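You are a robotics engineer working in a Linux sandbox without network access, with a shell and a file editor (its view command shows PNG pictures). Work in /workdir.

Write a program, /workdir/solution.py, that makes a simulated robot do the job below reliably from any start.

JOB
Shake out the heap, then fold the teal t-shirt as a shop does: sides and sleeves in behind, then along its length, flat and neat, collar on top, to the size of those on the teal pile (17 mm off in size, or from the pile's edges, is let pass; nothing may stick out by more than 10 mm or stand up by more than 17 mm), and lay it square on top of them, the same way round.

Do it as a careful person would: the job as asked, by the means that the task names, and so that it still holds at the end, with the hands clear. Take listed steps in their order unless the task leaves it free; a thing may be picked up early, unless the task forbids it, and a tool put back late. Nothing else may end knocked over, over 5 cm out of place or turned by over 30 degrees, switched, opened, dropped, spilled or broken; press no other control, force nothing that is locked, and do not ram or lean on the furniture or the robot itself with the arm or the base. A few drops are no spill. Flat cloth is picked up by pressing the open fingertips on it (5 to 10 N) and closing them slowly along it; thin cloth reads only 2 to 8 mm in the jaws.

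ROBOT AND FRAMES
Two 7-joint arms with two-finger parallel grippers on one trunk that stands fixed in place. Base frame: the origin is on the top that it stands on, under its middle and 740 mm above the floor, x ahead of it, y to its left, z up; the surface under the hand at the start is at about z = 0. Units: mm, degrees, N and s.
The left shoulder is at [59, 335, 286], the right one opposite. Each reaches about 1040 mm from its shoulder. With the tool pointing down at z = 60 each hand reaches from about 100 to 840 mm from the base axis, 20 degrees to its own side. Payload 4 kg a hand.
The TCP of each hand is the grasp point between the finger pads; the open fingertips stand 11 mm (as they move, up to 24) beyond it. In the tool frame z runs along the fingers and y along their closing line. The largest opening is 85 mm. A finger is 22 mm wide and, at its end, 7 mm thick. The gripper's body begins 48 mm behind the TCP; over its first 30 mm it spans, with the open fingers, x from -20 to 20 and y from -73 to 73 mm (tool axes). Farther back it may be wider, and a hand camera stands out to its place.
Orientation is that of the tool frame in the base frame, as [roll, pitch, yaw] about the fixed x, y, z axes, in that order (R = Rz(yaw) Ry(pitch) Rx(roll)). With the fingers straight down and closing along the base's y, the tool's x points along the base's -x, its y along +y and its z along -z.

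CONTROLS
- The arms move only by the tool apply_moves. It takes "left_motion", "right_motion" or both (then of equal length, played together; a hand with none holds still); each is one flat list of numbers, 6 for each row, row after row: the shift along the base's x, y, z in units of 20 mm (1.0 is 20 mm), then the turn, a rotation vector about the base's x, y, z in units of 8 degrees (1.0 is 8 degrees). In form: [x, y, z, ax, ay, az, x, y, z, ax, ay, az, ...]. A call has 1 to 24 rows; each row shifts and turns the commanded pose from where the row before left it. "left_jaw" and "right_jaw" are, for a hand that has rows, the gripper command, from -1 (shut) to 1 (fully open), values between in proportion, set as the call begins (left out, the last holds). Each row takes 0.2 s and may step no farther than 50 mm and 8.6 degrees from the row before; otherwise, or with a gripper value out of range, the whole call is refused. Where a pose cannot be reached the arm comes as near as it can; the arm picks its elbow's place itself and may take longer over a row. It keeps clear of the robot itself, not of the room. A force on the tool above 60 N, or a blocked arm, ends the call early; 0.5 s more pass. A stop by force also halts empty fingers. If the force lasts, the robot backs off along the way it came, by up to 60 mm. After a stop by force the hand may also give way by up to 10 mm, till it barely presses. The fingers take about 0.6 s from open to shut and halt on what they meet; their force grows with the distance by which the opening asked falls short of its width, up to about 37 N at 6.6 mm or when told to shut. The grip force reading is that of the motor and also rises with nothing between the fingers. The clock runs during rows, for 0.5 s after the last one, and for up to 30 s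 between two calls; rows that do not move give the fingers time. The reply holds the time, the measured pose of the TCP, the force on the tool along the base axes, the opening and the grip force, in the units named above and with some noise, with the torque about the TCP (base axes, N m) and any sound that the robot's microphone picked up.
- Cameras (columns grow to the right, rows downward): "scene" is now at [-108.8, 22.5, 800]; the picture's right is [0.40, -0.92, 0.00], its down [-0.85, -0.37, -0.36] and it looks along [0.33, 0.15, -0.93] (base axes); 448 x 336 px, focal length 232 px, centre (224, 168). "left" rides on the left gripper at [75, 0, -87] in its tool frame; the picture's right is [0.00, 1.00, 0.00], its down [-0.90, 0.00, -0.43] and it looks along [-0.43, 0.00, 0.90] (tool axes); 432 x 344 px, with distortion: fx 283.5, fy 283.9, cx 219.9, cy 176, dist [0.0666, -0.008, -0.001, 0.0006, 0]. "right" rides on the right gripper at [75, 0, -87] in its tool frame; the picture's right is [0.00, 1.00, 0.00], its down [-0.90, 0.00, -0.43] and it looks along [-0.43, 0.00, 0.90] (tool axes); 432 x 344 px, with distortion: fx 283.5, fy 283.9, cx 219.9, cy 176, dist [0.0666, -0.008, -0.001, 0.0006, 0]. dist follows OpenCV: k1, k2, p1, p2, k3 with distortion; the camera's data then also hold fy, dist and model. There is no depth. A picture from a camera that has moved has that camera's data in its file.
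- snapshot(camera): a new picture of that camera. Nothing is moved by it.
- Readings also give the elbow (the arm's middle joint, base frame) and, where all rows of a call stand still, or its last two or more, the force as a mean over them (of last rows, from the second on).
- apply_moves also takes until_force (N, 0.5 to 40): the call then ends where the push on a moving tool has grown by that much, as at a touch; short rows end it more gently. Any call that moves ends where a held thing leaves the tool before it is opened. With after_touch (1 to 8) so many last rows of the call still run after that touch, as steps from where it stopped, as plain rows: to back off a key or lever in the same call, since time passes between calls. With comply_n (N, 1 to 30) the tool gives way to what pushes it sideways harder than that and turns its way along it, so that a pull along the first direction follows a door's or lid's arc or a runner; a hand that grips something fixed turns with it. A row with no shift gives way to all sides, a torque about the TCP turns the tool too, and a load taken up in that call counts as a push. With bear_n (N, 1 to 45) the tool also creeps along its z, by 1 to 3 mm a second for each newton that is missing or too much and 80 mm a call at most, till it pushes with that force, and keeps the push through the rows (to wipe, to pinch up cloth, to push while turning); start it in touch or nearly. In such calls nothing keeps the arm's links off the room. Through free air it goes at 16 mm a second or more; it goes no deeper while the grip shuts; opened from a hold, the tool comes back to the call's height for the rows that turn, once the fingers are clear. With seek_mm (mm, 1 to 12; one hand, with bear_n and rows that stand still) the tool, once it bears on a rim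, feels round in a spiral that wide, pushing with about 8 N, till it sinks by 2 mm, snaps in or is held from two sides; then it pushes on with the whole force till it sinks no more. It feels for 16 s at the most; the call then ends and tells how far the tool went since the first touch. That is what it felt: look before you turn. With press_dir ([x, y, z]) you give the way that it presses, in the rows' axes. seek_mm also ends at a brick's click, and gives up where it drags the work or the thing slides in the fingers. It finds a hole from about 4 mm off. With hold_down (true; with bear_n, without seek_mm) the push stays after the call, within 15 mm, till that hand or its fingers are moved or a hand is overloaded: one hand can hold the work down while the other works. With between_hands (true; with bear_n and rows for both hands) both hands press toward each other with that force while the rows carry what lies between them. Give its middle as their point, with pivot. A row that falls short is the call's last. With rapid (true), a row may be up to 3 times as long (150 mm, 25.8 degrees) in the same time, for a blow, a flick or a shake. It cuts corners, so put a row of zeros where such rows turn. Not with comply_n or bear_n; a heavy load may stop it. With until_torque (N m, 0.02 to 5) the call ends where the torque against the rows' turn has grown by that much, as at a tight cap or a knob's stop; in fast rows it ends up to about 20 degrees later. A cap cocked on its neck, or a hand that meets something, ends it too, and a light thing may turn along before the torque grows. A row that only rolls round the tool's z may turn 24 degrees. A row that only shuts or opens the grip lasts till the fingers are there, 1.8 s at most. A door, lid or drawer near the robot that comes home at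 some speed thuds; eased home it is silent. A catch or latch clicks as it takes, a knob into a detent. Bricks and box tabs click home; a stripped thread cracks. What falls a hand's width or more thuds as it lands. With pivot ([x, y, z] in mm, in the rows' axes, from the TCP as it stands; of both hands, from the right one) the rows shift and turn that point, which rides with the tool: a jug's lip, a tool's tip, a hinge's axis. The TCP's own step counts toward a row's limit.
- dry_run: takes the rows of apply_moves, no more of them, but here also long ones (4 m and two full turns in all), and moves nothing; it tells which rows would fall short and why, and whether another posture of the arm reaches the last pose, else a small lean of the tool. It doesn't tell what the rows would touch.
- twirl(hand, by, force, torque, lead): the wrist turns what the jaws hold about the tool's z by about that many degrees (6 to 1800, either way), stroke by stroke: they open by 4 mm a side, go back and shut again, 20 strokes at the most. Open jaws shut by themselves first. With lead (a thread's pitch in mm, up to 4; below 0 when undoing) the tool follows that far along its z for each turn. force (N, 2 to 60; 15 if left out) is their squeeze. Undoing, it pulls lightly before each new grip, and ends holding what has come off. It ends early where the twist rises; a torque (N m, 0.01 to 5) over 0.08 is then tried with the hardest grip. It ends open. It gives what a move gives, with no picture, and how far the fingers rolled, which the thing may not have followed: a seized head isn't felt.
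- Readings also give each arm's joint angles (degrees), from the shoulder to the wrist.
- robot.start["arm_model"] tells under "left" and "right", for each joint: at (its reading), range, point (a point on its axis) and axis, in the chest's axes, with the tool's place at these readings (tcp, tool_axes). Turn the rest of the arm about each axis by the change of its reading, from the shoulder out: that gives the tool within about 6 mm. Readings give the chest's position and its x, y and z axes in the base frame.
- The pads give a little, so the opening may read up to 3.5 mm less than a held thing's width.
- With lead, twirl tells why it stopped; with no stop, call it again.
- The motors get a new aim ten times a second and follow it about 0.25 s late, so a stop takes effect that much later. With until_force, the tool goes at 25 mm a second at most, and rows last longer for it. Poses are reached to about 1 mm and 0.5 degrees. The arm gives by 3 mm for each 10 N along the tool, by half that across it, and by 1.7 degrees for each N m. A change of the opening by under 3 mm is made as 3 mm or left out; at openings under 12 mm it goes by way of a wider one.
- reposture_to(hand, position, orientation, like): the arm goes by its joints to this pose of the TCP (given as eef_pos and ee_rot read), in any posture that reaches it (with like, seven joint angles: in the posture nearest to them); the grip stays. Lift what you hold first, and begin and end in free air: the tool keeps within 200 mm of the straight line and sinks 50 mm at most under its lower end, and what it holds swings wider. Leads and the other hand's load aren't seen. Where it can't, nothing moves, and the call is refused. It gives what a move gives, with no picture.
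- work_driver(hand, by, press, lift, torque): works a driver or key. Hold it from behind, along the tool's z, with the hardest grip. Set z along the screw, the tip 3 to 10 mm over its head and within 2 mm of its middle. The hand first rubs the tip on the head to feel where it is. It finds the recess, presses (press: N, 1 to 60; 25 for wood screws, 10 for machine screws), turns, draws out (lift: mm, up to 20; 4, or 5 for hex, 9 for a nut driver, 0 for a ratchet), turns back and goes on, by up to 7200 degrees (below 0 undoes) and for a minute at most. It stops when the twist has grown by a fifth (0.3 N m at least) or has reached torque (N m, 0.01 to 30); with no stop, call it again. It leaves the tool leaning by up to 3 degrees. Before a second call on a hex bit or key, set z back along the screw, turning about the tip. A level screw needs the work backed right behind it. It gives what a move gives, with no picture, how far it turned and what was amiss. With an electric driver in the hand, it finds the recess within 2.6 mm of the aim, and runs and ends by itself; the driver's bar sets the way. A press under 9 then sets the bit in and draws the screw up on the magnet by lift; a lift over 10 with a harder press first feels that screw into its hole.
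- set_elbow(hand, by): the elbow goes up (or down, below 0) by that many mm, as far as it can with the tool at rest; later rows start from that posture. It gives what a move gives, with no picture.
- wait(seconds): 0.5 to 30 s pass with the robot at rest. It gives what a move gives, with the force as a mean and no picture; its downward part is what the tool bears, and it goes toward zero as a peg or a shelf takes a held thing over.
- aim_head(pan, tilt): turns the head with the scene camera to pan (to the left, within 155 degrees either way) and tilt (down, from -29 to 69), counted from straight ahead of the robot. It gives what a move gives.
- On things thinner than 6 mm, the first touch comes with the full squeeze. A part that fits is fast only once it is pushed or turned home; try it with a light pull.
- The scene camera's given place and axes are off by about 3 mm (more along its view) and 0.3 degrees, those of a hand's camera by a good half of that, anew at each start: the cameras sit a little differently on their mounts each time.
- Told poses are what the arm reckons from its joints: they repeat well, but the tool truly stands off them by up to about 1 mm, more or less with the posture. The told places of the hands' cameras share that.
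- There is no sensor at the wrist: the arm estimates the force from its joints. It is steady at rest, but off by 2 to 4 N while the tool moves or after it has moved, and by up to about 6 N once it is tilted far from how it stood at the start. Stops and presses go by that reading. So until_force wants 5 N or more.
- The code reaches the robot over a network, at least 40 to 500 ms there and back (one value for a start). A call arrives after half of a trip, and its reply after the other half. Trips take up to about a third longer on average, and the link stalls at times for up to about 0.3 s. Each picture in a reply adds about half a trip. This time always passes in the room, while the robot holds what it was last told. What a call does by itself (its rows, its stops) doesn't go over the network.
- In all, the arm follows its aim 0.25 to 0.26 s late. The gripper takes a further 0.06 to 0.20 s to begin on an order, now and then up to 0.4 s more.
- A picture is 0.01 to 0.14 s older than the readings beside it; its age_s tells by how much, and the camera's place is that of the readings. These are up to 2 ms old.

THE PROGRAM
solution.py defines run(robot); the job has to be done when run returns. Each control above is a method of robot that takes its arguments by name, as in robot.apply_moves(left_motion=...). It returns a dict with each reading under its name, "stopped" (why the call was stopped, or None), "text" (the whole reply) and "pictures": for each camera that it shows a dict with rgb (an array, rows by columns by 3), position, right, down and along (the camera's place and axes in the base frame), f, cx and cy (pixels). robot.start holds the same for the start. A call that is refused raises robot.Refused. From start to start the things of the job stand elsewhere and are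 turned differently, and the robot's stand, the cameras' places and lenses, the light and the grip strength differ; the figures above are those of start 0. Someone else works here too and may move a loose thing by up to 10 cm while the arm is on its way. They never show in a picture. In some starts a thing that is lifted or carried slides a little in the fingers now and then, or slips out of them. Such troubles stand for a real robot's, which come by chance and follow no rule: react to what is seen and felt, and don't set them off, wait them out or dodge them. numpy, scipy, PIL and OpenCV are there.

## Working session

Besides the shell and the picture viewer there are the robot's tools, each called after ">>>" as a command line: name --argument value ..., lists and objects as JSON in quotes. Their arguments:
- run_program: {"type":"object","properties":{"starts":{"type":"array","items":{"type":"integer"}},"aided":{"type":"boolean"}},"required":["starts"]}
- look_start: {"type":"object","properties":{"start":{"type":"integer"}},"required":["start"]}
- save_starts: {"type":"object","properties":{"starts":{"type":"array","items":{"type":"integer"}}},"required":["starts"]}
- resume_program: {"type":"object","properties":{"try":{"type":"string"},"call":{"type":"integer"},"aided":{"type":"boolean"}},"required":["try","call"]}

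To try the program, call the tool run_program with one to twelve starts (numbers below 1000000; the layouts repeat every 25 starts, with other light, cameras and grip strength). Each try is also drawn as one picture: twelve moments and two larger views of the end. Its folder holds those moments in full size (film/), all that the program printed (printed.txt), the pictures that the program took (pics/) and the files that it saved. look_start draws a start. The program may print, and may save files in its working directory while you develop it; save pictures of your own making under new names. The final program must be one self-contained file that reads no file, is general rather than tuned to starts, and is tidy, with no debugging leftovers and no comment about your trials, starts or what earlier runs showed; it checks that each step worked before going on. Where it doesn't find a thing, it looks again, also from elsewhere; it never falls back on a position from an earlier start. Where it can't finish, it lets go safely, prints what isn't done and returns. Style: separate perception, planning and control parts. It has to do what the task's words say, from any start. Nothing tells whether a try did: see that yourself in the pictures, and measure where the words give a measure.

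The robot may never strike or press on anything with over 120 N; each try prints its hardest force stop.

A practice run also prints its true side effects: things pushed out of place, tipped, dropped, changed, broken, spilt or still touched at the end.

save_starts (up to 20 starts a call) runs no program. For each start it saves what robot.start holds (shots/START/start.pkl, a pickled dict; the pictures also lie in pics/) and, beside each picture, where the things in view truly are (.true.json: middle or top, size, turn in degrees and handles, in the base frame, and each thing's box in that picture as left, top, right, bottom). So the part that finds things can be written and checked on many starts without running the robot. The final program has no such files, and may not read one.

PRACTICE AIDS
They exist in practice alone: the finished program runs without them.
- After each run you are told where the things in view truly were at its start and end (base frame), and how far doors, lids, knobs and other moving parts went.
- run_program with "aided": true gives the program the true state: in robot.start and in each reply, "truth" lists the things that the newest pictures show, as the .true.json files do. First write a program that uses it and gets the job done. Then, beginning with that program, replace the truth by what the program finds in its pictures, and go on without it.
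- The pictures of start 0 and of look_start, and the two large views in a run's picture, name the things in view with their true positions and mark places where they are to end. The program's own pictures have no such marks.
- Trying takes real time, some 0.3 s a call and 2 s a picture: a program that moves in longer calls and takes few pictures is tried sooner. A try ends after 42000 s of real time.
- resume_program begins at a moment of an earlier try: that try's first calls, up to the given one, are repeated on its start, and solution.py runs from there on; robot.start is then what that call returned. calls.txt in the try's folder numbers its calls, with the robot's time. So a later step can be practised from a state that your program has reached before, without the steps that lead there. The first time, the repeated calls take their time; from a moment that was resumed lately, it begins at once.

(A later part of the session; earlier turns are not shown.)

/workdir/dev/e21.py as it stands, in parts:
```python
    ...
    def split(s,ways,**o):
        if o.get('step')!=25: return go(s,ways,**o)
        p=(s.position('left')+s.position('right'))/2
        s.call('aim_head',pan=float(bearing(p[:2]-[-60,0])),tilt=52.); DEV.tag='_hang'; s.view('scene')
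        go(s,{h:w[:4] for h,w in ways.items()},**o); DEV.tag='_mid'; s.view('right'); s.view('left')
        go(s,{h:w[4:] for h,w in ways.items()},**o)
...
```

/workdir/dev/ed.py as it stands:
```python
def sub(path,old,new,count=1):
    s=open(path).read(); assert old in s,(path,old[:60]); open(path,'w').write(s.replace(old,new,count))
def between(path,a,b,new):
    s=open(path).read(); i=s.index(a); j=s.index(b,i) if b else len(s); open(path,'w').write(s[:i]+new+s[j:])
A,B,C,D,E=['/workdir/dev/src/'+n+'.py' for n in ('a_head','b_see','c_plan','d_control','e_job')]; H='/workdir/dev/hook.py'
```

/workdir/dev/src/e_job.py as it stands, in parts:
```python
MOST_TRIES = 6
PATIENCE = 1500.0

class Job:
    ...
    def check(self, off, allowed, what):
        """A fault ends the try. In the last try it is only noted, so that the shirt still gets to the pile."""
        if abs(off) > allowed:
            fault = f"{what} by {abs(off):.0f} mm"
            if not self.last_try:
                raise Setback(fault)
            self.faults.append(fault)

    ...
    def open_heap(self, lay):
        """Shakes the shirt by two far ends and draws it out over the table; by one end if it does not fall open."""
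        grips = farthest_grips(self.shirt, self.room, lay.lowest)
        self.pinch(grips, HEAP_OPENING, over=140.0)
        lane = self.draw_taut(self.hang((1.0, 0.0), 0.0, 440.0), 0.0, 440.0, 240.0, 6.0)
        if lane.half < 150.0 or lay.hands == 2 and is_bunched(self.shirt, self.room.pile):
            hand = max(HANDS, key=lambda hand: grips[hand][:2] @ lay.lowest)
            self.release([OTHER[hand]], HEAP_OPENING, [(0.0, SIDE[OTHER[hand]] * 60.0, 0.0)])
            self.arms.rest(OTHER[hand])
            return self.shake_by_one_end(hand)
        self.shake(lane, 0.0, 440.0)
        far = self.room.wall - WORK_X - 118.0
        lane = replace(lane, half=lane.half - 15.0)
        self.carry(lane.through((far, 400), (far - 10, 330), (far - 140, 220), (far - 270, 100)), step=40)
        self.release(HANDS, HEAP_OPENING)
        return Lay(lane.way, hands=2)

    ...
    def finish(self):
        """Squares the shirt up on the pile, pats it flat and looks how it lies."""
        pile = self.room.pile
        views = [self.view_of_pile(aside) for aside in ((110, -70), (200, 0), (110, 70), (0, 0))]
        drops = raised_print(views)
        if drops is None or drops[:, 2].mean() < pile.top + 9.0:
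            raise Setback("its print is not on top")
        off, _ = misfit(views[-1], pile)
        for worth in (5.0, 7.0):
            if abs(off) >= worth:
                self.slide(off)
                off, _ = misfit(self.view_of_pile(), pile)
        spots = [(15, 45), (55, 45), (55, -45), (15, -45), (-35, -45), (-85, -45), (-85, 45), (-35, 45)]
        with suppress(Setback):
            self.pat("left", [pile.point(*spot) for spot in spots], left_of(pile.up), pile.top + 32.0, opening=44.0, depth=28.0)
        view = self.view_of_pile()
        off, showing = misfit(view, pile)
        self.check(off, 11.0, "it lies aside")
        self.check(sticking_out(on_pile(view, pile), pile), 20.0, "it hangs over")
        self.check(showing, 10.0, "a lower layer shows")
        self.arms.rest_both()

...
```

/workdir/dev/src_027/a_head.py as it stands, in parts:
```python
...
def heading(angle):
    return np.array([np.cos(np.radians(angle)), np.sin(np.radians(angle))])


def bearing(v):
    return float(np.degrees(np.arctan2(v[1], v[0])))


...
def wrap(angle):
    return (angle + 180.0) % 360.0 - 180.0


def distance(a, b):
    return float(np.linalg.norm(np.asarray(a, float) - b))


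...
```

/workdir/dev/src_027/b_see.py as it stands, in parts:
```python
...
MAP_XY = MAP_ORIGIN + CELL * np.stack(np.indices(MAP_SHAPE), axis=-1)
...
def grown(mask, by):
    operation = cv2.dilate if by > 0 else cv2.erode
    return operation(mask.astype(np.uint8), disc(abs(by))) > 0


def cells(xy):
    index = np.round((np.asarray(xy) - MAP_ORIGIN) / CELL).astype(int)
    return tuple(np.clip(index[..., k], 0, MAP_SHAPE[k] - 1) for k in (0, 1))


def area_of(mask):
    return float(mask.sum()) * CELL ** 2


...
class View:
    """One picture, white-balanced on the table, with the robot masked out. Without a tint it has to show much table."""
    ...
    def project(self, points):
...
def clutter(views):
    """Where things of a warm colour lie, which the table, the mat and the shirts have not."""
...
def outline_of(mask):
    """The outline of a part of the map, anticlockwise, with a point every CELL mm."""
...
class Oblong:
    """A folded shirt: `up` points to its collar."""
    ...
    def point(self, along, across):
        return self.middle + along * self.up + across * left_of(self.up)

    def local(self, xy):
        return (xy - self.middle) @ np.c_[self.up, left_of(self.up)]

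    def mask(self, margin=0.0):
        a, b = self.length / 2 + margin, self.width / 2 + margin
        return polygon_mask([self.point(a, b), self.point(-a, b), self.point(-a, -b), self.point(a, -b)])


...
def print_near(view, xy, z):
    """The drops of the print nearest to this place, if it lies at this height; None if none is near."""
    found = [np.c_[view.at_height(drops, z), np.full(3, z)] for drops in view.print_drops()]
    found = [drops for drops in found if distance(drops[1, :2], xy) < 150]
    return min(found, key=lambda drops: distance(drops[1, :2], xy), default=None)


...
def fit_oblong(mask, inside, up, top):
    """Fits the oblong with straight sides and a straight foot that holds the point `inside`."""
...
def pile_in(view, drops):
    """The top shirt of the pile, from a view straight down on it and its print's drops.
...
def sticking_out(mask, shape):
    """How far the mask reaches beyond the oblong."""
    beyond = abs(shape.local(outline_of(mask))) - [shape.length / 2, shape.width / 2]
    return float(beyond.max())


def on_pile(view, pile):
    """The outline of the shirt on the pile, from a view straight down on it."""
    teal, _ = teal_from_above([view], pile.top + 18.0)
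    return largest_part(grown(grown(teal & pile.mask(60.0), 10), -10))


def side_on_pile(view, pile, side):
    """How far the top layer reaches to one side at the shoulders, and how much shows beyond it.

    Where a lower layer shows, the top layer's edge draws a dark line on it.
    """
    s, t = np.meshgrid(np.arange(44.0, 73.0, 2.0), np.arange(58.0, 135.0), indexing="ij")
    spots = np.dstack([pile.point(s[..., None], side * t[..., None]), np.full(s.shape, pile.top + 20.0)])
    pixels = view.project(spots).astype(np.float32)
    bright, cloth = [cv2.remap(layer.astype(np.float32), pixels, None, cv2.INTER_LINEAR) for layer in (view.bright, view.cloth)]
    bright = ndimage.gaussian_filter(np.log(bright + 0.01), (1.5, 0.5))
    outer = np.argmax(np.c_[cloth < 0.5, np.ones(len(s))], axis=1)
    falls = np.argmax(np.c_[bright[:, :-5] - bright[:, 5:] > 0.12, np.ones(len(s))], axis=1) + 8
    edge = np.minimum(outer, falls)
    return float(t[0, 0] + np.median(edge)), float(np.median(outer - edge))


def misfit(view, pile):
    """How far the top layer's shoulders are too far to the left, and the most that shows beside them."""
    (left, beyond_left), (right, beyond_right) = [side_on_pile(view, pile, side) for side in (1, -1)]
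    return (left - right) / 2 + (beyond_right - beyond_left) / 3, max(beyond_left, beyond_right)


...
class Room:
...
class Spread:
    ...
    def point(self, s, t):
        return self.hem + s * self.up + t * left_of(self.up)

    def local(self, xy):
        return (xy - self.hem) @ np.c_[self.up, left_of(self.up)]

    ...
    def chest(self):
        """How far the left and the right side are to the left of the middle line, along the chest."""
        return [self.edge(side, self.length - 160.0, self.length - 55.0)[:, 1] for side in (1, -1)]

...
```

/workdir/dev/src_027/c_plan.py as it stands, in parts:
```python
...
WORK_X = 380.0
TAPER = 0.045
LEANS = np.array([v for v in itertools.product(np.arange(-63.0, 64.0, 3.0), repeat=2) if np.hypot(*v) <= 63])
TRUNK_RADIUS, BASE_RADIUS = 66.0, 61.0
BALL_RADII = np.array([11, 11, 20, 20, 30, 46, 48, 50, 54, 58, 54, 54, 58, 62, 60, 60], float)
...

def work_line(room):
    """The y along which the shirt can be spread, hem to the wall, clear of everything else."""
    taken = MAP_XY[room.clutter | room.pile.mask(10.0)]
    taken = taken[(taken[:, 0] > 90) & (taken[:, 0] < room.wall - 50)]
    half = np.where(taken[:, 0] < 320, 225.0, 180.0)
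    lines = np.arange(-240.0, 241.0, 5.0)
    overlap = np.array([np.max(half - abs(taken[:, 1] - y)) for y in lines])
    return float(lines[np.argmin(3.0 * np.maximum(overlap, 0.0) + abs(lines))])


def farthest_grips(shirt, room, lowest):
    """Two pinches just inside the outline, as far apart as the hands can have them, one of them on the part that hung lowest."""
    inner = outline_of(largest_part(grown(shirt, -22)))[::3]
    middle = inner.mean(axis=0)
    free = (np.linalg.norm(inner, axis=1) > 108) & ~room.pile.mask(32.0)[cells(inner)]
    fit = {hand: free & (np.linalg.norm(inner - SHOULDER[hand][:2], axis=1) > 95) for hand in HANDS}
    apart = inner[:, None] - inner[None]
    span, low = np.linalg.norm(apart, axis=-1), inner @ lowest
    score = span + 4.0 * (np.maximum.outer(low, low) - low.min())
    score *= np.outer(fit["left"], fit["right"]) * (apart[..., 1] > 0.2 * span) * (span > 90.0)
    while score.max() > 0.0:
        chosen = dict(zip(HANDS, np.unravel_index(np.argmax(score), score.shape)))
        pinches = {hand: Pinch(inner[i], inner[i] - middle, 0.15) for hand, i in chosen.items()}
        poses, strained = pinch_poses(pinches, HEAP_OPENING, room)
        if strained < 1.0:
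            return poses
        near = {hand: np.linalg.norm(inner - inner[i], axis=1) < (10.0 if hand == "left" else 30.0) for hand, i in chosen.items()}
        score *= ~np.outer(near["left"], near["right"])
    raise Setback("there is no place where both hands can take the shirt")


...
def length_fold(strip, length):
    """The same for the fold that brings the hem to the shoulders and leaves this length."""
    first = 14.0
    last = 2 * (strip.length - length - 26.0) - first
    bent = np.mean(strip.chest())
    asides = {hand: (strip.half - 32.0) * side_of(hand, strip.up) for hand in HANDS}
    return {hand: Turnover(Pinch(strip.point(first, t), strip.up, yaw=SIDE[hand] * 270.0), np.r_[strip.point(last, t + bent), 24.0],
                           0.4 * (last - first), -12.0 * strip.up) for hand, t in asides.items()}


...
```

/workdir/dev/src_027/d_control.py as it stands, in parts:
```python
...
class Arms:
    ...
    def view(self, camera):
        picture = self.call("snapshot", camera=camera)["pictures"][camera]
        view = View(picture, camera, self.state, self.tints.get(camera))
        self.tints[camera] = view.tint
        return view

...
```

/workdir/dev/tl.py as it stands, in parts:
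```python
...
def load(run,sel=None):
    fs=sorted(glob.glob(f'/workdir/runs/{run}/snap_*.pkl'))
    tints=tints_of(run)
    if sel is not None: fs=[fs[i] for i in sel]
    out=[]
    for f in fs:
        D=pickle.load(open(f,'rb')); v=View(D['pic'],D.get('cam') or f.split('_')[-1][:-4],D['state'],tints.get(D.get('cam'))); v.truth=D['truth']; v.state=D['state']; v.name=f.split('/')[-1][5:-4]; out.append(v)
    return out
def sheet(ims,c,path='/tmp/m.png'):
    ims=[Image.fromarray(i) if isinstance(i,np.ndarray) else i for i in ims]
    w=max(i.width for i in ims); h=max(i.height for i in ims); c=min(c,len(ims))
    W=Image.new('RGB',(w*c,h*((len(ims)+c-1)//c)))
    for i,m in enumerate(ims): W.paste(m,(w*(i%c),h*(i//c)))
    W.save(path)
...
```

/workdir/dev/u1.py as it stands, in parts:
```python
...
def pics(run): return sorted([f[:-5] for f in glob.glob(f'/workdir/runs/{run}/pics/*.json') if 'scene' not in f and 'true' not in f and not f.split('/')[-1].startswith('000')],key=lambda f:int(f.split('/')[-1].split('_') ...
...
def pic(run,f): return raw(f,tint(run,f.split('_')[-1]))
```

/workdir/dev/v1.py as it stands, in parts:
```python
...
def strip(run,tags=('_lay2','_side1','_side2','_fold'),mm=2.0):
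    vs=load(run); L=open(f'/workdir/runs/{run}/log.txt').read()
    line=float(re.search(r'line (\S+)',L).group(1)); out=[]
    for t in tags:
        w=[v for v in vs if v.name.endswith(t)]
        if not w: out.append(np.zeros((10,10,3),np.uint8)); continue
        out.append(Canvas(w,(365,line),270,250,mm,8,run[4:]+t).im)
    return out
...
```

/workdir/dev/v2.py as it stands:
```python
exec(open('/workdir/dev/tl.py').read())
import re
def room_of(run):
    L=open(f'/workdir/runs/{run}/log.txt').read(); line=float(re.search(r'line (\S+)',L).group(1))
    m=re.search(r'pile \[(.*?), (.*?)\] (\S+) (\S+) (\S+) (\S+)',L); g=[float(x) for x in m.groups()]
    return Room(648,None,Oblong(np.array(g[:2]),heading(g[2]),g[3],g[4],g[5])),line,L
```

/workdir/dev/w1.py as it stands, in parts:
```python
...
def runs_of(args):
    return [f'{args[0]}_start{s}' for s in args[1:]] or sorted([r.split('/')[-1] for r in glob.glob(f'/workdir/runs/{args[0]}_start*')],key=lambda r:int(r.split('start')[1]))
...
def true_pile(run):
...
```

View /tmp/m2.png

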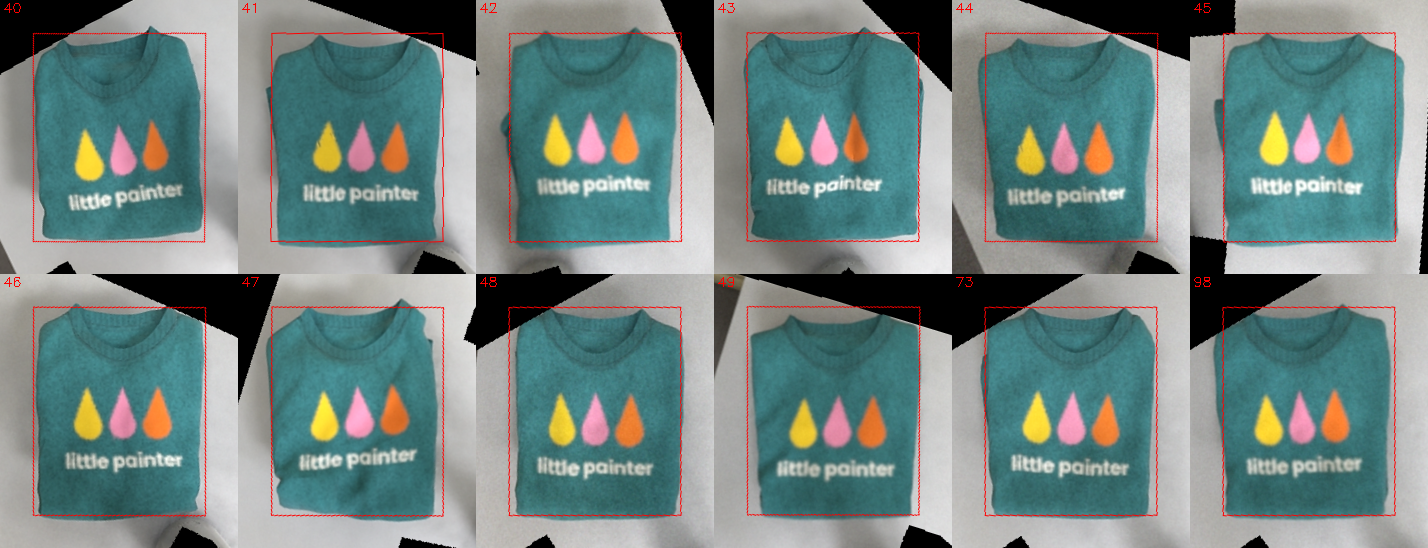

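View /tmp/m.png

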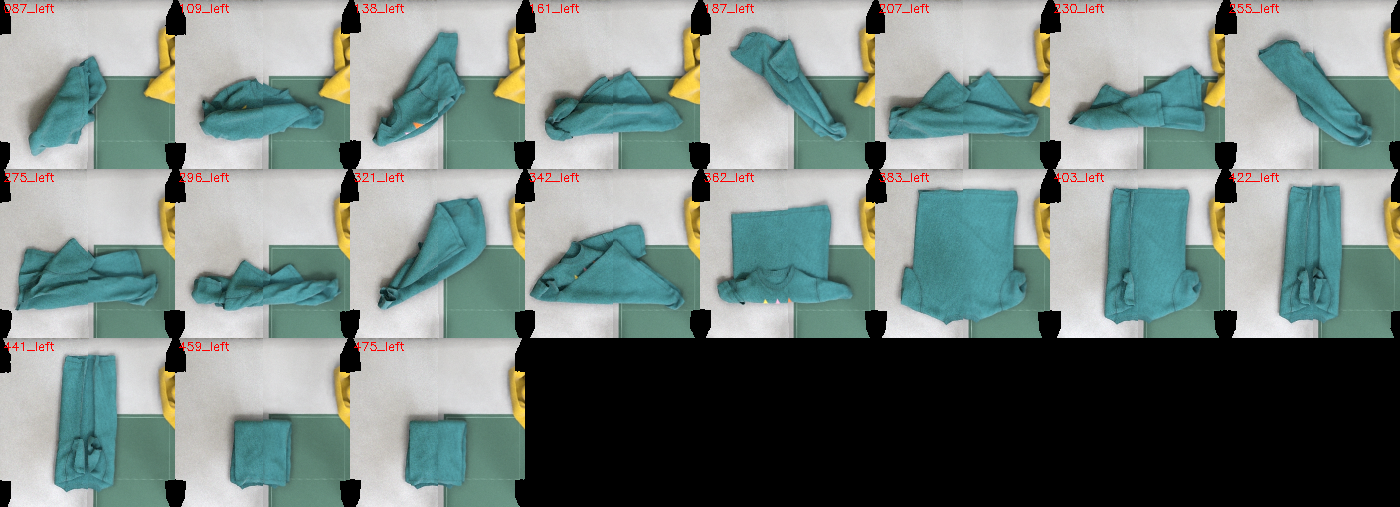

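```bash
cd /workdir; cat > dev/u7.py <<'EOF'
"""All end views, with the pile as the program saw it."""
exec(open('/workdir/dev/tl.py').read()); KEEP=View.robot_mask
exec(open('/workdir/dev/u1.py').read())
def ends():
    out=[]
    for run in runs_of(['027'])+runs_of(['028'])+runs_of(['029']):
        fs=pics(run); J=[json.load(open(f+'.json')) for f in fs]; pos=np.array([j['position'] for j in J]); L=[f.endswith('left') for f in fs]
        last=pos[-1]; pile=None
        for i in range(len(fs)):
            if L[i] and abs(pos[i,2]-440)<6 and distance(pos[i,:2],last[:2])<25: pile=i
            if L[i] and abs(pos[i,2]-400)<6 and distance(pos[i,:2],last[:2])<25 and (i+1==len(fs) or abs(pos[i+1,2]-400)>6):
                v=pic(run,fs[pile]); P=pile_in(v,print_near(v,last[:2],57.)); out.append((run[9:]+('' if i+1==len(fs) else 'x'),pic(run,fs[i]),P))
    return out
if __name__=='__main__':
    E=ends(); pickle.dump([(n,v.__dict__,P.__dict__) for n,v,P in E],open('/tmp/ends.pkl','wb'))
    for n,v,P in E:
        m=on_pile(v,P); own=fit_oblong(m,P.middle,P.up,0); o=P.local(outline_of(m)); b=own.local(outline_of(m))
        print('%4s pile %dx%d | ext %dx%d | own %dx%d turn %4.1f | out t %4.1f %4.1f s %4.1f %4.1f | over %d misfit %5.1f %4.1f'%(n,P.length,P.width,*np.ptp(o,axis=0),own.length,own.width,wrap(bearing(own.up)-bearing(P.up)),b[:,1].max()-own.width/2,-b[:,1].min()-own.width/2,b[:,0].max()-own.length/2,-b[:,0].min()-own.length/2,sticking_out(m,P),*misfit(v,P)))
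EOF
python3 dev/u7.py
```

```text
 150 pile 220x180 | ext 238x199 | own 235x191 turn -5.2 | out t  2.9  2.7 s -0.0  1.2 | over 13 misfit  -5.0  0.0
 151 pile 219x178 | ext 237x187 | own 234x179 turn  3.3 | out t  2.4  1.7 s  0.7  2.7 | over 12 misfit   7.5  0.0
 152 pile 218x176 | ext 233x193 | own 232x179 turn  1.4 | out t  8.0  8.2 s -0.3  0.7 | over 14 misfit   2.5  0.0
 153 pile 221x179 | ext 233x187 | own 234x183 turn  1.0 | out t  2.0  2.2 s  1.0  0.2 | over 8 misfit   4.5  0.0
 154 pile 219x178 | ext 222x195 | own 223x181 turn  1.0 | out t  8.5  6.1 s  0.5 -0.6 | over 15 misfit   1.2  7.0
 156 pile 219x179 | ext 238x188 | own 236x182 turn  2.9 | out t  3.3  4.0 s  1.1  0.4 | over 12 misfit   3.5  0.0
 157 pile 220x179 | ext 235x196 | own 234x188 turn -1.4 | out t  2.8  5.9 s  2.5 -0.1 | over 11 misfit  -2.5  0.0
 159 pile 219x178 | ext 229x193 | own 226x183 turn -0.7 | out t  7.1  2.7 s  1.7  0.7 | over 8 misfit  -3.0  0.0
 160 pile 217x177 | ext 224x186 | own 222x179 turn -2.4 | out t  5.6  1.2 s  2.5  0.9 | over 7 misfit  -2.5  0.0
 161 pile 219x178 | ext 232x198 | own 230x184 turn  0.0 | out t  9.3  5.2 s  1.8 -0.2 | over 12 misfit  -0.7  2.0
 163 pile 218x178 | ext 229x187 | own 224x181 turn  1.9 | out t  2.6  2.6 s  3.7  1.2 | over 9 misfit   6.0  0.0
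 164 pile 220x179 | ext 226x200 | own 224x189 turn -1.2 | out t  3.3  8.2 s  1.8  0.4 | over 13 misfit   6.5  3.0
  15 pile 221x179 | ext 236x192 | own 234x186 turn -2.4 | out t  4.5  1.9 s  0.1 -0.1 | over 10 misfit  -3.8  1.0
  16 pile 219x180 | ext 237x187 | own 237x181 turn -0.5 | out t  1.9  4.3 s -0.8  0.2 | over 9 misfit  -4.5  0.0
  17 pile 222x179 | ext 239x196 | own 238x192 turn -3.8 | out t  1.0  2.3 s  3.0  0.1 | over 11 misfit  -4.5  0.0
  18 pile 218x178 | ext 231x194 | own 228x181 turn  0.7 | out t  5.7  7.9 s  2.3  0.4 | over 11 misfit  -3.0  0.0
  19 pile 220x180 | ext 232x199 | own 232x189 turn -1.0 | out t  6.9  3.6 s  1.8 -0.6 | over 9 misfit   1.0  0.0
  20 pile 220x179 | ext 227x196 | own 226x188 turn -0.5 | out t  4.5  3.9 s  1.2  0.4 | over 9 misfit  -0.5  0.0
  21 pile 218x178 | ext 235x196 | own 228x189 turn -2.1 | out t  2.5  4.7 s  3.9  3.0 | over 16 misfit  -6.5  0.0
  22 pile 220x179 | ext 230x188 | own 227x182 turn  2.9 | out t  4.5  0.7 s  3.5  0.5 | over 6 misfit   0.5  0.0
  23 pile 216x177 | ext 232x188 | own 228x181 turn  2.4 | out t  3.9  1.6 s  2.4  0.6 | over 8 misfit  -0.5  0.0
  24 pile 220x179 | ext 224x189 | own 223x185 turn  1.0 | out t  3.9  0.2 s  2.6 -0.4 | over 7 misfit   0.5  0.0
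 40x pile 218x179 | ext 229x202 | own 224x188 turn  2.4 | out t  9.3  5.6 s  2.6 -0.5 | over 19 misfit  -5.7 17.0
  40 pile 218x178 | ext 231x182 | own 229x181 turn  0.7 | out t  0.5  0.5 s  2.4 -0.1 | over 12 misfit   1.2  1.0
  41 pile 221x179 | ext 231x193 | own 231x181 turn -1.4 | out t  8.6  4.1 s  0.6 -0.4 | over 8 misfit  -2.3  1.0
  42 pile 219x178 | ext 240x193 | own 238x179 turn -0.5 | out t 10.1  4.1 s  0.7  2.6 | over 12 misfit  -1.3  1.0
  43 pile 219x179 | ext 232x197 | own 231x190 turn -0.5 | out t  4.1  3.3 s  1.8  0.1 | over 10 misfit  -1.5  0.0
  44 pile 218x178 | ext 227x194 | own 226x179 turn  0.7 | out t  8.4  6.4 s -0.3  1.5 | over 8 misfit   1.0  0.0
  45 pile 221x181 | ext 233x208 | own 231x199 turn -1.4 | out t  7.5  0.6 s -0.6  2.7 | over 14 misfit  -4.5  0.0
  46 pile 222x180 | ext 236x185 | own 236x180 turn -2.4 | out t  2.3  1.3 s -0.4  0.6 | over 8 misfit  -3.0  0.0
 47x pile 219x178 | ext 229x194 | own 229x178 turn  2.6 | out t  9.0  8.2 s  2.0  0.5 | over 14 misfit  -5.3 13.0
  47 pile 218x178 | ext 242x186 | own 237x182 turn  1.0 | out t  2.4  1.5 s  3.1  2.3 | over 16 misfit   6.0  0.0
  48 pile 220x180 | ext 232x186 | own 231x184 turn -1.4 | out t  0.9  0.3 s -0.2  0.9 | over 6 misfit  -4.0  0.0
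  49 pile 218x178 | ext 224x185 | own 223x179 turn -0.5 | out t  3.3  3.2 s  1.5 -0.0 | over 7 misfit  -4.0  0.0
  73 pile 220x180 | ext 232x192 | own 230x182 turn  0.0 | out t  6.0  4.5 s  1.3  1.0 | over 8 misfit  -1.8  4.0
  98 pile 219x179 | ext 233x193 | own 232x186 turn  0.5 | out t  4.4  3.2 s  2.2 -1.3 | over 13 misfit   6.0  0.0
```

```bash
cd /workdir; cat > dev/w16.py <<'EOF'
"""Lateral places of neck and hem: on the table, on the pile, at the end."""
exec(open('/workdir/dev/w1.py').read().split("if __name__")[0])
def tee(f):
    t=[t for t in pickle.load(open(f,'rb'))['truth'] or [] if t['name']=='teal t-shirt']
    return t[0] if t else None
for no in sys.argv[1:]:
  for run in runs_of([no]):
    fs=sorted(glob.glob(f'/workdir/runs/{run}/snap_*.pkl')); tag=[f[:-4].split('_')[-1] for f in fs]; L=open(f'/workdir/runs/{run}/log.txt').read()
    P=true_pile(run); folds=re.findall(r'folded \[(.*?), (.*?)\] (\S+) (\S+) (\S+) \S+\nlaying (.*)',L); pins=re.findall(r'laying .*\n(?:.*\n)*?pinched (.*)',L); n=0
    for i in range(1,len(fs)):
        if tag[i]=='pat' and tag[i-1]!='pat' and n<len(folds) and i+3<len(fs):
            g=[float(x) for x in folds[n][:5]]; F=Oblong(np.array(g[:2]),heading(g[2]),g[3],g[4],0); w=re.findall(r'\[([\d.]+), ([\d.]+)\]$',pins[n]) if n<len(pins) else ''; n+=1
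            a=tee(fs[i-1]) or tee(fs[i-3]); b=tee(fs[i+3]); j=i+3
            while j+1<len(fs) and tag[j+1] in('slid','end'): j+=1
            c=tee(fs[j])
            def row(t,O,m):
                if not t: return '-'
                h=O.local(np.array(t['own_corners'])[:2,:2])*[1,m]; k=O.local(np.array(t['neck'][:2]))*[1,m]
                return 'neck %4.0f %4.0f hem %4.0f %4.0f rel %4.0f'%(*k,*h.mean(0),h.mean(0)[1]-k[1])
            print('%4s y%4d a%4d fa%5.1f | %s | %s | %s | %s'%(run[9:],P.middle[1],bearing(P.up),wrap(g[2]-180),row(a,F,-1),row(b,P,1),row(c,P,1),w))
EOF
python3 dev/w16.py 024 026 027
```

```text
 104 y 353 a  -9 fa  2.9 | neck  106   -7 hem   81   12 rel   18 | neck  115    1 hem   62   11 rel   10 | neck  115    1 hem   62   11 rel   10 | [('8.0', '8.0')]
 106 y 564 a  14 fa  6.8 | neck   94   -7 hem   92   -0 rel    7 | neck   98   20 hem   72   18 rel   -2 | neck   96    4 hem   71    5 rel    1 | [('7.5', '7.5')]
 107 y 169 a -11 fa -4.7 | neck   96   16 hem  101  -22 rel  -38 | neck  102   20 hem   84  -35 rel  -55 | neck  102   20 hem   84  -35 rel  -55 | [('6.7', '8.4')]
 109 y 493 a -12 fa  0.1 | neck  100   -8 hem   89   -2 rel    6 | neck  113   -8 hem   78    4 rel   11 | neck  113   -8 hem   78    4 rel   11 | [('6.3', '8.1')]
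 109 y 493 a -12 fa -1.8 | neck  101  -28 hem   77   -0 rel   28 | neck  113  -35 hem   69   11 rel   46 | neck  114  -31 hem   69   11 rel   42 | [('8.1', '8.4')]
 110 y 278 a -24 fa  2.7 | neck  105    2 hem   76    3 rel    1 | neck  116    5 hem   51    4 rel   -1 | neck  116    5 hem   51    4 rel   -1 | [('8.1', '8.1')]
 113 y 548 a  19 fa -4.0 | neck   94  -13 hem   94  -12 rel    0 | neck   94   -5 hem   75    7 rel   12 | neck   91   -9 hem   75    6 rel   15 | [('8.1', '7.2')]
 114 y 592 a  31 fa  7.0 | neck   99    6 hem   95    2 rel   -4 | neck  107    8 hem   77    5 rel   -3 | neck  107    8 hem   77    5 rel   -3 | [('7.6', '7.6')]
 126 y 576 a  -7 fa  0.9 | neck  104    3 hem   72   -2 rel   -5 | neck  115   20 hem   66   18 rel   -2 | neck  114   15 hem   65   17 rel    2 | [('7.6', '8.0')]
 126 y 576 a  -7 fa  1.8 | neck  101    1 hem   88    5 rel    4 | neck  110    9 hem   74   23 rel   13 | neck  111    1 hem   74   19 rel   18 | [('7.6', '8.4')]
 131 y 564 a  14 fa  3.9 | neck  102   -8 hem   88    9 rel   17 | neck  117   12 hem   70   26 rel   14 | neck  118    3 hem   71   20 rel   18 | [('8.9', '8.4')]
 131 y 564 a  14 fa  3.6 | neck  103   12 hem   81   -2 rel  -14 | neck  123    4 hem   74   24 rel   20 | neck  123    0 hem   73   24 rel   24 | [('8.1', '6.8')]
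 132 y 169 a -11 fa -0.8 | neck  105    6 hem   88   -9 rel  -15 | neck  114   -2 hem   73   -3 rel   -1 | neck  114   -2 hem   73   -3 rel   -1 | [('6.4', '6.9')]
 132 y 169 a -11 fa  1.1 | neck   99   -3 hem   97  -10 rel   -7 | neck  111  -20 hem   86    4 rel   24 | neck  114   -4 hem   86   16 rel   21 | [('6.0', '7.1')]
 135 y 278 a -24 fa  1.9 | neck  102   -4 hem   77   -8 rel   -5 | neck  108    3 hem   66    4 rel    0 | neck  108    3 hem   66    4 rel    0 | [('6.7', '7.9')]
 136 y 342 a -22 fa -1.1 | neck  102  -17 hem   93   -1 rel   16 | neck  104  -20 hem   73    5 rel   25 | neck  103   -8 hem   72   11 rel   19 | [('7.1', '6.9')]
 136 y 342 a -22 fa  1.4 | neck  105    1 hem   84  -18 rel  -19 | neck  113   20 hem   70    4 rel  -16 | neck  112   15 hem   70    4 rel  -12 | [('6.4', '6.0')]
 137 y 313 a -13 fa -3.0 | neck   95   -6 hem   95    3 rel    9 | neck   97    4 hem   77    3 rel   -0 | neck   97    4 hem   77    3 rel   -0 | [('8.1', '7.5')]
 137 y 313 a -13 fa  5.4 | neck   95    7 hem   89   11 rel    4 | neck  101    1 hem   80    8 rel    7 | neck  102    7 hem   80   10 rel    3 | [('9.3', '8.4')]
 139 y 592 a  31 fa  4.6 | neck  103   10 hem   89   -8 rel  -17 | neck  113   16 hem   69    0 rel  -16 | neck  114   10 hem   69   -3 rel  -12 | [('7.6', '7.2')]
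 139 y 592 a  31 fa  0.0 | neck  110   -7 hem   70  -14 rel   -7 | neck  117    8 hem   53   -4 rel  -12 | neck  116    4 hem   53   -6 rel  -10 | [('6.8', '8.5')]
 150 y 286 a  17 fa -4.0 | neck  105   -5 hem   77   -6 rel   -1 | neck  112  -11 hem   65   -6 rel    5 | neck  113   -9 hem   66   -4 rel    5 | [('8.5', '7.9')]
 151 y 576 a  -7 fa  4.8 | neck  100   -5 hem   78   -6 rel   -1 | neck  104    4 hem   64   25 rel   22 | neck  104   -2 hem   63   21 rel   24 | [('8.0', '7.6')]
 152 y 344 a  -5 fa -3.5 | neck  108   -5 hem   71    3 rel    8 | neck  113  -22 hem   52   -6 rel   16 | neck  117    1 hem   55    8 rel    7 | [('6.8', '7.3')]
 153 y 587 a   4 fa -2.1 | neck  104   -3 hem   87   14 rel   17 | neck  115   -1 hem   67   15 rel   16 | neck  115   -3 hem   67   12 rel   15 | [('8.0', '7.7')]
 154 y 353 a  -9 fa -1.8 | neck   95   -9 hem  103    9 rel   17 | neck  100  -24 hem   85  -15 rel    9 | neck  105    6 hem   88   10 rel    5 | [('7.1', '7.6')]
 156 y 564 a  14 fa -3.8 | neck  103   -2 hem   87   -6 rel   -4 | neck  105   25 hem   67   18 rel   -6 | neck  111    9 hem   70    3 rel   -5 | [('7.1', '7.6')]
 157 y 169 a -11 fa -1.6 | neck  104    5 hem   82   -4 rel   -8 | neck  107   10 hem   68  -10 rel  -20 | neck  108   13 hem   67  -10 rel  -23 | [('8.4', '7.2')]
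 159 y 493 a -12 fa  2.9 | neck  100   -8 hem   82   -4 rel    4 | neck  102  -14 hem   73    7 rel   21 | neck  103  -12 hem   72    8 rel   20 | [('7.6', '8.0')]
 160 y 278 a -24 fa  0.1 | neck   99   11 hem   98  -22 rel  -33 | neck  104    9 hem   87  -13 rel  -22 | neck  106    9 hem   87  -14 rel  -22 | [('7.8', '8.7')]
 161 y 342 a -22 fa -2.7 | neck  102   -2 hem   93   -8 rel   -6 | neck  110  -13 hem   76    8 rel   21 | neck  110    1 hem   75   18 rel   17 | [('7.9', '7.9')]
 163 y 548 a  19 fa  1.3 | neck   95   -4 hem   90  -13 rel   -9 | neck   96    8 hem   78    3 rel   -5 | neck   97    8 hem   77    2 rel   -6 | [('7.1', '6.4')]
 164 y 592 a  31 fa  2.8 | neck   97   10 hem   93   -6 rel  -16 | neck   98   17 hem   79    0 rel  -17 | neck  101    7 hem   80   -6 rel  -13 | [('7.6', '8.0')]
```

```bash
cd /workdir; cat > dev/u8.py <<'EOF'
exec(open('/workdir/dev/u1.py').read())
E=[]
for n,v,P in pickle.load(open('/tmp/ends.pkl','rb')):
    w=View.__new__(View); w.__dict__=v; E.append((n,w,Oblong(**P)))
def profile(view,pile,side):
    s, t = np.meshgrid(np.arange(-80.0, 81.0, 2.0), np.arange(58.0, 135.0), indexing="ij")
    spots = np.dstack([pile.point(s[..., None], side * t[..., None]), np.full(s.shape, pile.top + 20.0)])
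    pixels = view.project(spots).astype(np.float32)
    bright, cloth = [cv2.remap(layer.astype(np.float32), pixels, None, cv2.INTER_LINEAR) for layer in (view.bright, view.cloth)]
    bright = ndimage.gaussian_filter(np.log(bright + 0.01), (1.5, 0.5))
    outer = np.argmax(np.c_[cloth < 0.5, np.ones(len(s))], axis=1)
    falls = np.argmax(np.c_[bright[:, :-5] - bright[:, 5:] > 0.12, np.ones(len(s))], axis=1) + 8
    return s[:,0],58+np.minimum(outer,falls),58+outer
if __name__=='__main__':
  ims=[]
  for n,v,P in E:
    mm=.9; s,t=np.meshgrid(np.arange(125,-125,-mm),np.arange(122,-122,-mm),indexing='ij')
    px=v.project(np.dstack([P.point(s[...,None],t[...,None]),np.full(s.shape,P.top+20)])).astype(np.float32)
    im=np.clip(cv2.remap(v.rgb.astype(np.float32),px,None,cv2.INTER_CUBIC)*300,0,255).astype(np.uint8); r=[]
    for side in(1,-1):
        S,e,o=profile(v,P,side); m=ndimage.median_filter(o-e,11,mode='nearest'); r.append('%d@%d'%(m.max(),S[m.argmax()]))
        for a,b,c in zip(S,e,o):
            if c>b: cv2.circle(im,(int((122-side*b)/mm),int((125-a)/mm)),0,(255,0,0),-1)
    cv2.putText(im,n+' '+' '.join(r),(3,12),0,.45,(255,0,0),1); print(n,r,end=' | ')
    if n in os.environ.get('S','').split(): ims.append(im)
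  if ims: sheet(ims,5)
EOF
S="152 154 161 164 18 40x 41 42 44 45 47x 47 73 49 17" python3 dev/u8.py
```

```text
150 ['26@-52', '20@-58'] | 151 ['21@-72', '17@-70'] | 152 ['27@-42', '0@-80'] | 153 ['24@-54', '18@-54'] | 154 ['24@-66', '14@-64'] | 156 ['16@-62', '22@-60'] | 157 ['26@-14', '0@-80'] | 159 ['3@40', '15@-68'] | 160 ['21@-24', '0@-80'] | 161 ['18@-62', '21@-62'] | 163 ['21@-78', '17@-72'] | 164 ['23@-66', '4@48'] | 15 ['24@-52', '20@-56'] | 16 ['21@-58', '16@-56'] | 17 ['30@-10', '6@-44'] | 18 ['3@14', '17@-72'] | 19 ['29@-6', '0@-80'] | 20 ['26@-20', '0@-80'] | 21 ['17@-72', '29@-72'] | 22 ['4@-18', '15@-54'] | 23 ['13@-68', '25@-60'] | 24 ['1@14', '17@-72'] | 40x ['24@-68', '19@-62'] | 40 ['2@36', '18@-64'] | 41 ['21@-66', '16@-68'] | 42 ['20@-56', '17@-56'] | 43 ['27@-2', '0@-80'] | 44 ['21@-26', '18@-68'] | 45 ['26@-58', '0@-80'] | 46 ['25@-58', '16@-62'] | 47x ['18@-70', '16@-64'] | 47 ['25@-56', '19@-52'] | 48 ['18@-64', '24@-68'] | 49 ['17@-68', '18@-70'] | 73 ['21@-62', '20@-66'] | 98 ['32@-16', '0@-80'] | 
```

View /tmp/m.png

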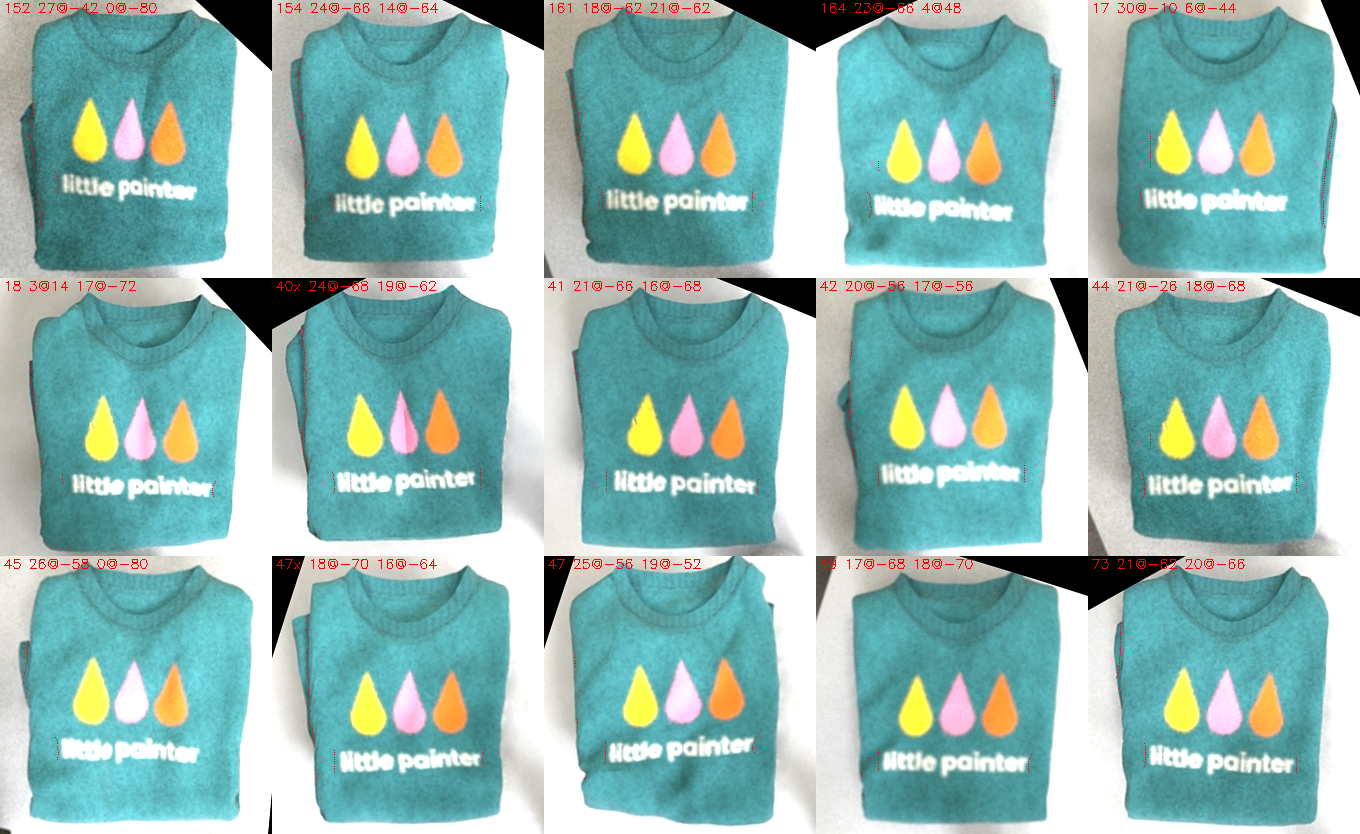

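```bash
cd /workdir; cat > /tmp/s.py <<'EOF'
exec(open('/workdir/dev/u8.py').read().split("if __name__=='__main__':\n  ims")[0])
for n,v,P in E:
    r=[]
    for side in(1,-1):
        S,e,o=profile(v,P,side); k=(S>=-10)&(S<=80); oo=ndimage.median_filter(o,3,mode='nearest')[k]
        step=(oo[:-6]-oo[6:]); kk=(S>=12)&(S<=72); m=ndimage.median_filter((o-e)[kk],9,mode='nearest')
        r.append('step %2d@%3d line %2d old %2d'%(step.max(),S[k][step.argmax()],m.max(),side_on_pile(v,P,side)[1]))
    print('%4s'%n,' | '.join(r))
EOF
python3 /tmp/s.py
```

```text
 150 step  3@ 54 line  0 old  0 | step  2@ 52 line  0 old  0
 151 step  3@ 68 line  1 old  0 | step  3@ 34 line  1 old  0
 152 step  9@ 22 line  8 old  0 | step  0@ 14 line  0 old  0
 153 step  0@ 28 line  0 old  0 | step  3@ 48 line  0 old  0
 154 step 11@ 68 line  8 old  7 | step  3@ 54 line  0 old  0
 156 step  1@ 44 line  0 old  0 | step  0@-10 line  0 old  0
 157 step  2@ 64 line  0 old  0 | step  2@ 26 line  0 old  0
 159 step  5@ 48 line  3 old  0 | step  2@ 62 line  0 old  0
 160 step  3@ 64 line  0 old  0 | step  0@ -8 line  0 old  0
 161 step  6@ 56 line  4 old  2 | step  0@ 10 line  0 old  0
 163 step  3@ 68 line  0 old  0 | step  4@ 56 line  0 old  0
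 164 step  2@ 52 line  0 old  0 | step 11@ 60 line  4 old  3
  15 step  2@ 30 line  2 old  1 | step  1@ 54 line  0 old  0
  16 step  2@ 48 line  0 old  0 | step  3@ 60 line  0 old  0
  17 step  2@  0 line  0 old  0 | step  4@ 20 line  4 old  0
  18 step  3@ 46 line  3 old  0 | step  0@ 54 line  0 old  0
  19 step  2@ 58 line  1 old  0 | step  2@ 52 line  0 old  0
  20 step  1@ 20 line  2 old  0 | step  2@ 68 line  0 old  0
  21 step  3@ 62 line  1 old  0 | step 13@ 68 line  0 old  0
  22 step  3@ 36 line  4 old  0 | step  2@ 54 line  0 old  0
  23 step  2@ 68 line  1 old  0 | step  3@ 66 line  0 old  0
  24 step  4@ 34 line  1 old  0 | step  1@  0 line  0 old  0
 40x step 10@ 64 line 17 old 17 | step  1@ 18 line  0 old  0
  40 step  3@ 66 line  2 old  1 | step  3@ 44 line  0 old  0
  41 step  7@ 58 line  2 old  1 | step  3@ 68 line  0 old  0
  42 step  8@ 20 line 10 old  1 | step  1@ 12 line  0 old  0
  43 step  0@ 10 line  0 old  0 | step  4@ 52 line  0 old  0
  44 step  1@ 68 line  0 old  0 | step  2@ 54 line  0 old  0
  45 step 10@ 42 line  7 old  0 | step  1@ 36 line  0 old  0
  46 step  2@ 50 line  0 old  0 | step  0@ 10 line  0 old  0
 47x step 17@ 68 line 13 old 13 | step  1@ 64 line  0 old  0
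  47 step  1@ 66 line  1 old  0 | step  2@  6 line  0 old  0
  48 step  1@-10 line  0 old  0 | step  1@ 40 line  0 old  0
  49 step  1@ 46 line  0 old  0 | step  1@ 50 line  0 old  0
  73 step  6@ 58 line  6 old  4 | step  2@ 66 line  0 old  0
  98 step  1@ 64 line  0 old  0 | step  3@ 66 line  0 old  0
```

```bash
cd /workdir; cp -r dev/src dev/src_028; cat > /tmp/p.py <<'EOF'
exec(open('/workdir/dev/ed.py').read())
sub(B,'''    """How far the top layer reaches to one side at the shoulders, and how much shows beyond it.
''','''    """How far the top layer reaches to one side and how much shows beyond it, in steps from the print to the shoulders.
''')
sub(B,'np.arange(44.0, 73.0, 2.0), np.arange(58.0, 135.0)','np.arange(14.0, 73.0, 2.0), np.arange(58.0, 135.0)')
sub(B,'''    return float(t[0, 0] + np.median(edge)), float(np.median(outer - edge))
''','''    return t[0, 0] + edge, outer - edge
''')
sub(B,'''    """How far the top layer's shoulders are too far to the left, and the most that shows beside them."""
    (left, beyond_left), (right, beyond_right) = [side_on_pile(view, pile, side) for side in (1, -1)]
    return (left - right) / 2 + (beyond_right - beyond_left) / 3, max(beyond_left, beyond_right)
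''','''    """How far the top layer's shoulders are too far to the left, and the most that shows beside that layer."""
    sides = np.array([side_on_pile(view, pile, side) for side in (1, -1)])
    (left, beyond_left), (right, beyond_right) = np.median(sides[..., -15:], axis=-1)
    showing = ndimage.median_filter(sides[:, 1], (1, 9), mode="mirror").max()
    return (left - right) / 2 + (beyond_right - beyond_left) / 3, showing
''')
sub(B,'''def on_pile(view, pile):
''','''def oversize(mask, shape):
    """By how much the mask is longer or wider than the oblong."""
    return float(np.max(np.ptp(shape.local(outline_of(mask)), axis=0) - [shape.length, shape.width]))


def on_pile(view, pile):
''')
sub(C,'''def work_line(room):
    """The y along which the shirt can be spread, hem to the wall, clear of everything else."""
''','''def work_line(room, least_half=180.0):
    """The y along which the shirt can be spread, hem to the wall, clear of everything else."""
''')
sub(C,'''    half = np.where(taken[:, 0] < 320, 225.0, 180.0)
''','''    half = np.maximum(np.where(taken[:, 0] < 320, 225.0, 0.0), least_half)
''')
sub(C,'''& ~room.pile.mask(32.0)[cells(inner)]
''','''& ~(room.pile.mask(32.0) | grown(room.clutter, 36))[cells(inner)]
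''')
sub(C,'''    bent = np.mean(strip.chest())
''','''    bent = np.mean(strip.chest()) + HEM_ASIDE
''')
sub(C,'''TAPER = 0.045
''','''TAPER = 0.045
HEM_ASIDE = 4.0
''')
sub(E,'PATIENCE = 1500.0','PATIENCE = 2200.0')
sub(E,'''        lane = replace(lane, half=lane.half - 15.0)
''','''        lane = replace(lane, middle=np.array([WORK_X, work_line(self.room, lane.half + 15.0)]), half=lane.half - 15.0)
''')
sub(E,'''        off, showing = misfit(view, pile)
        self.check(off, 11.0, "it lies aside")
        self.check(sticking_out(on_pile(view, pile), pile), 20.0, "it hangs over")
        self.check(showing, 10.0, "a lower layer shows")
''','''        shirt, (off, showing) = on_pile(view, pile), misfit(view, pile)
        self.check(off, 11.0, "it lies aside")
        self.check(sticking_out(shirt, pile), 20.0, "it hangs over")
        self.check(oversize(shirt, pile), 25.0, "it is too large")
        self.check(showing, 7.0, "a lower layer shows")
''')
EOF
python3 /tmp/p.py; cat > /tmp/s.py <<'EOF'
exec(open('/workdir/dev/u8.py').read().split("if __name__=='__main__':\n  ims")[0])
print(' | '.join('%s %.1f %d %d'%(n,*misfit(v,P),oversize(on_pile(v,P),P)) for n,v,P in E))
for run in runs_of(['028'])+runs_of(['027']):
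    fs=pics(run); vs=[pic(run,f) for f in fs[:4]]; P=[P for n,v,P in E if n==run[9:]][0]
    R=Room(646,clutter(vs),P); print(run[9:],int(P.middle[1]),[work_line(R)]+[work_line(R,h+15) for h in (180,210,234)],int(area_of(R.clutter&(MAP_XY[...,1]>-70))),end=' | ')
EOF
python3 /tmp/s.py
```

```text
150 -5.0 0 19 | 151 7.5 0 17 | 152 2.5 9 17 | 153 4.5 0 12 | 154 1.2 8 17 | 156 3.5 0 18 | 157 -2.5 0 17 | 159 -3.0 3 15 | 160 -2.5 0 9 | 161 -0.7 4 20 | 163 6.0 0 11 | 164 6.0 4 21 | 15 -3.8 2 14 | 16 -4.5 0 17 | 17 -4.5 2 17 | 18 -3.0 3 16 | 19 1.0 1 19 | 20 -0.5 3 17 | 21 -6.5 1 18 | 22 0.5 5 10 | 23 -0.5 1 15 | 24 0.5 1 10 | 40x -5.7 17 23 | 40 1.2 2 13 | 41 -2.3 2 14 | 42 -1.3 9 21 | 43 -1.5 0 18 | 44 1.0 0 16 | 45 -4.5 7 27 | 46 -3.0 0 14 | 47x -5.3 14 16 | 47 6.0 1 24 | 48 -4.0 0 12 | 49 -4.0 0 7 | 73 -1.8 6 12 | 98 6.0 0 14
15 469 [25.0, 40.0, 70.0, 85.0] 0 | 16 430 [0.0, 0.0, 20.0, 45.0] 0 | 17 313 [-40.0, -40.0, -40.0, -60.0] 0 | 18 309 [-25.0, -25.0, -35.0, -55.0] 0 | 19 351 [-5.0, -5.0, -15.0, -40.0] 0 | 20 175 [-180.0, -180.0, -180.0, -180.0] 0 | 21 372 [0.0, 0.0, 20.0, 20.0] 0 | 22 504 [75.0, 90.0, 120.0, 140.0] 0 | 23 502 [25.0, 40.0, 70.0, 95.0] 0 | 24 460 [0.0, 0.0, 25.0, 50.0] 0 | 150 288 [-70.0, -70.0, -70.0, -75.0] 0 | 151 575 [75.0, 90.0, 120.0, 145.0] 0 | 152 342 [0.0, 0.0, 0.0, -15.0] 0 | 153 588 [125.0, 140.0, 170.0, 195.0] 280 | 154 353 [0.0, 0.0, 15.0, 15.0] 0 | 156 565 [75.0, 90.0, 120.0, 145.0] 0 | 157 169 [-170.0, -170.0, -175.0, -180.0] 0 | 159 493 [75.0, 90.0, 120.0, 130.0] 0 | 160 278 [-65.0, -65.0, -85.0, -85.0] 0 | 161 343 [0.0, 0.0, -20.0, -40.0] 0 | 163 546 [75.0, 90.0, 120.0, 145.0] 0 | 164 591 [120.0, 135.0, 165.0, 190.0] 252 | 
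```

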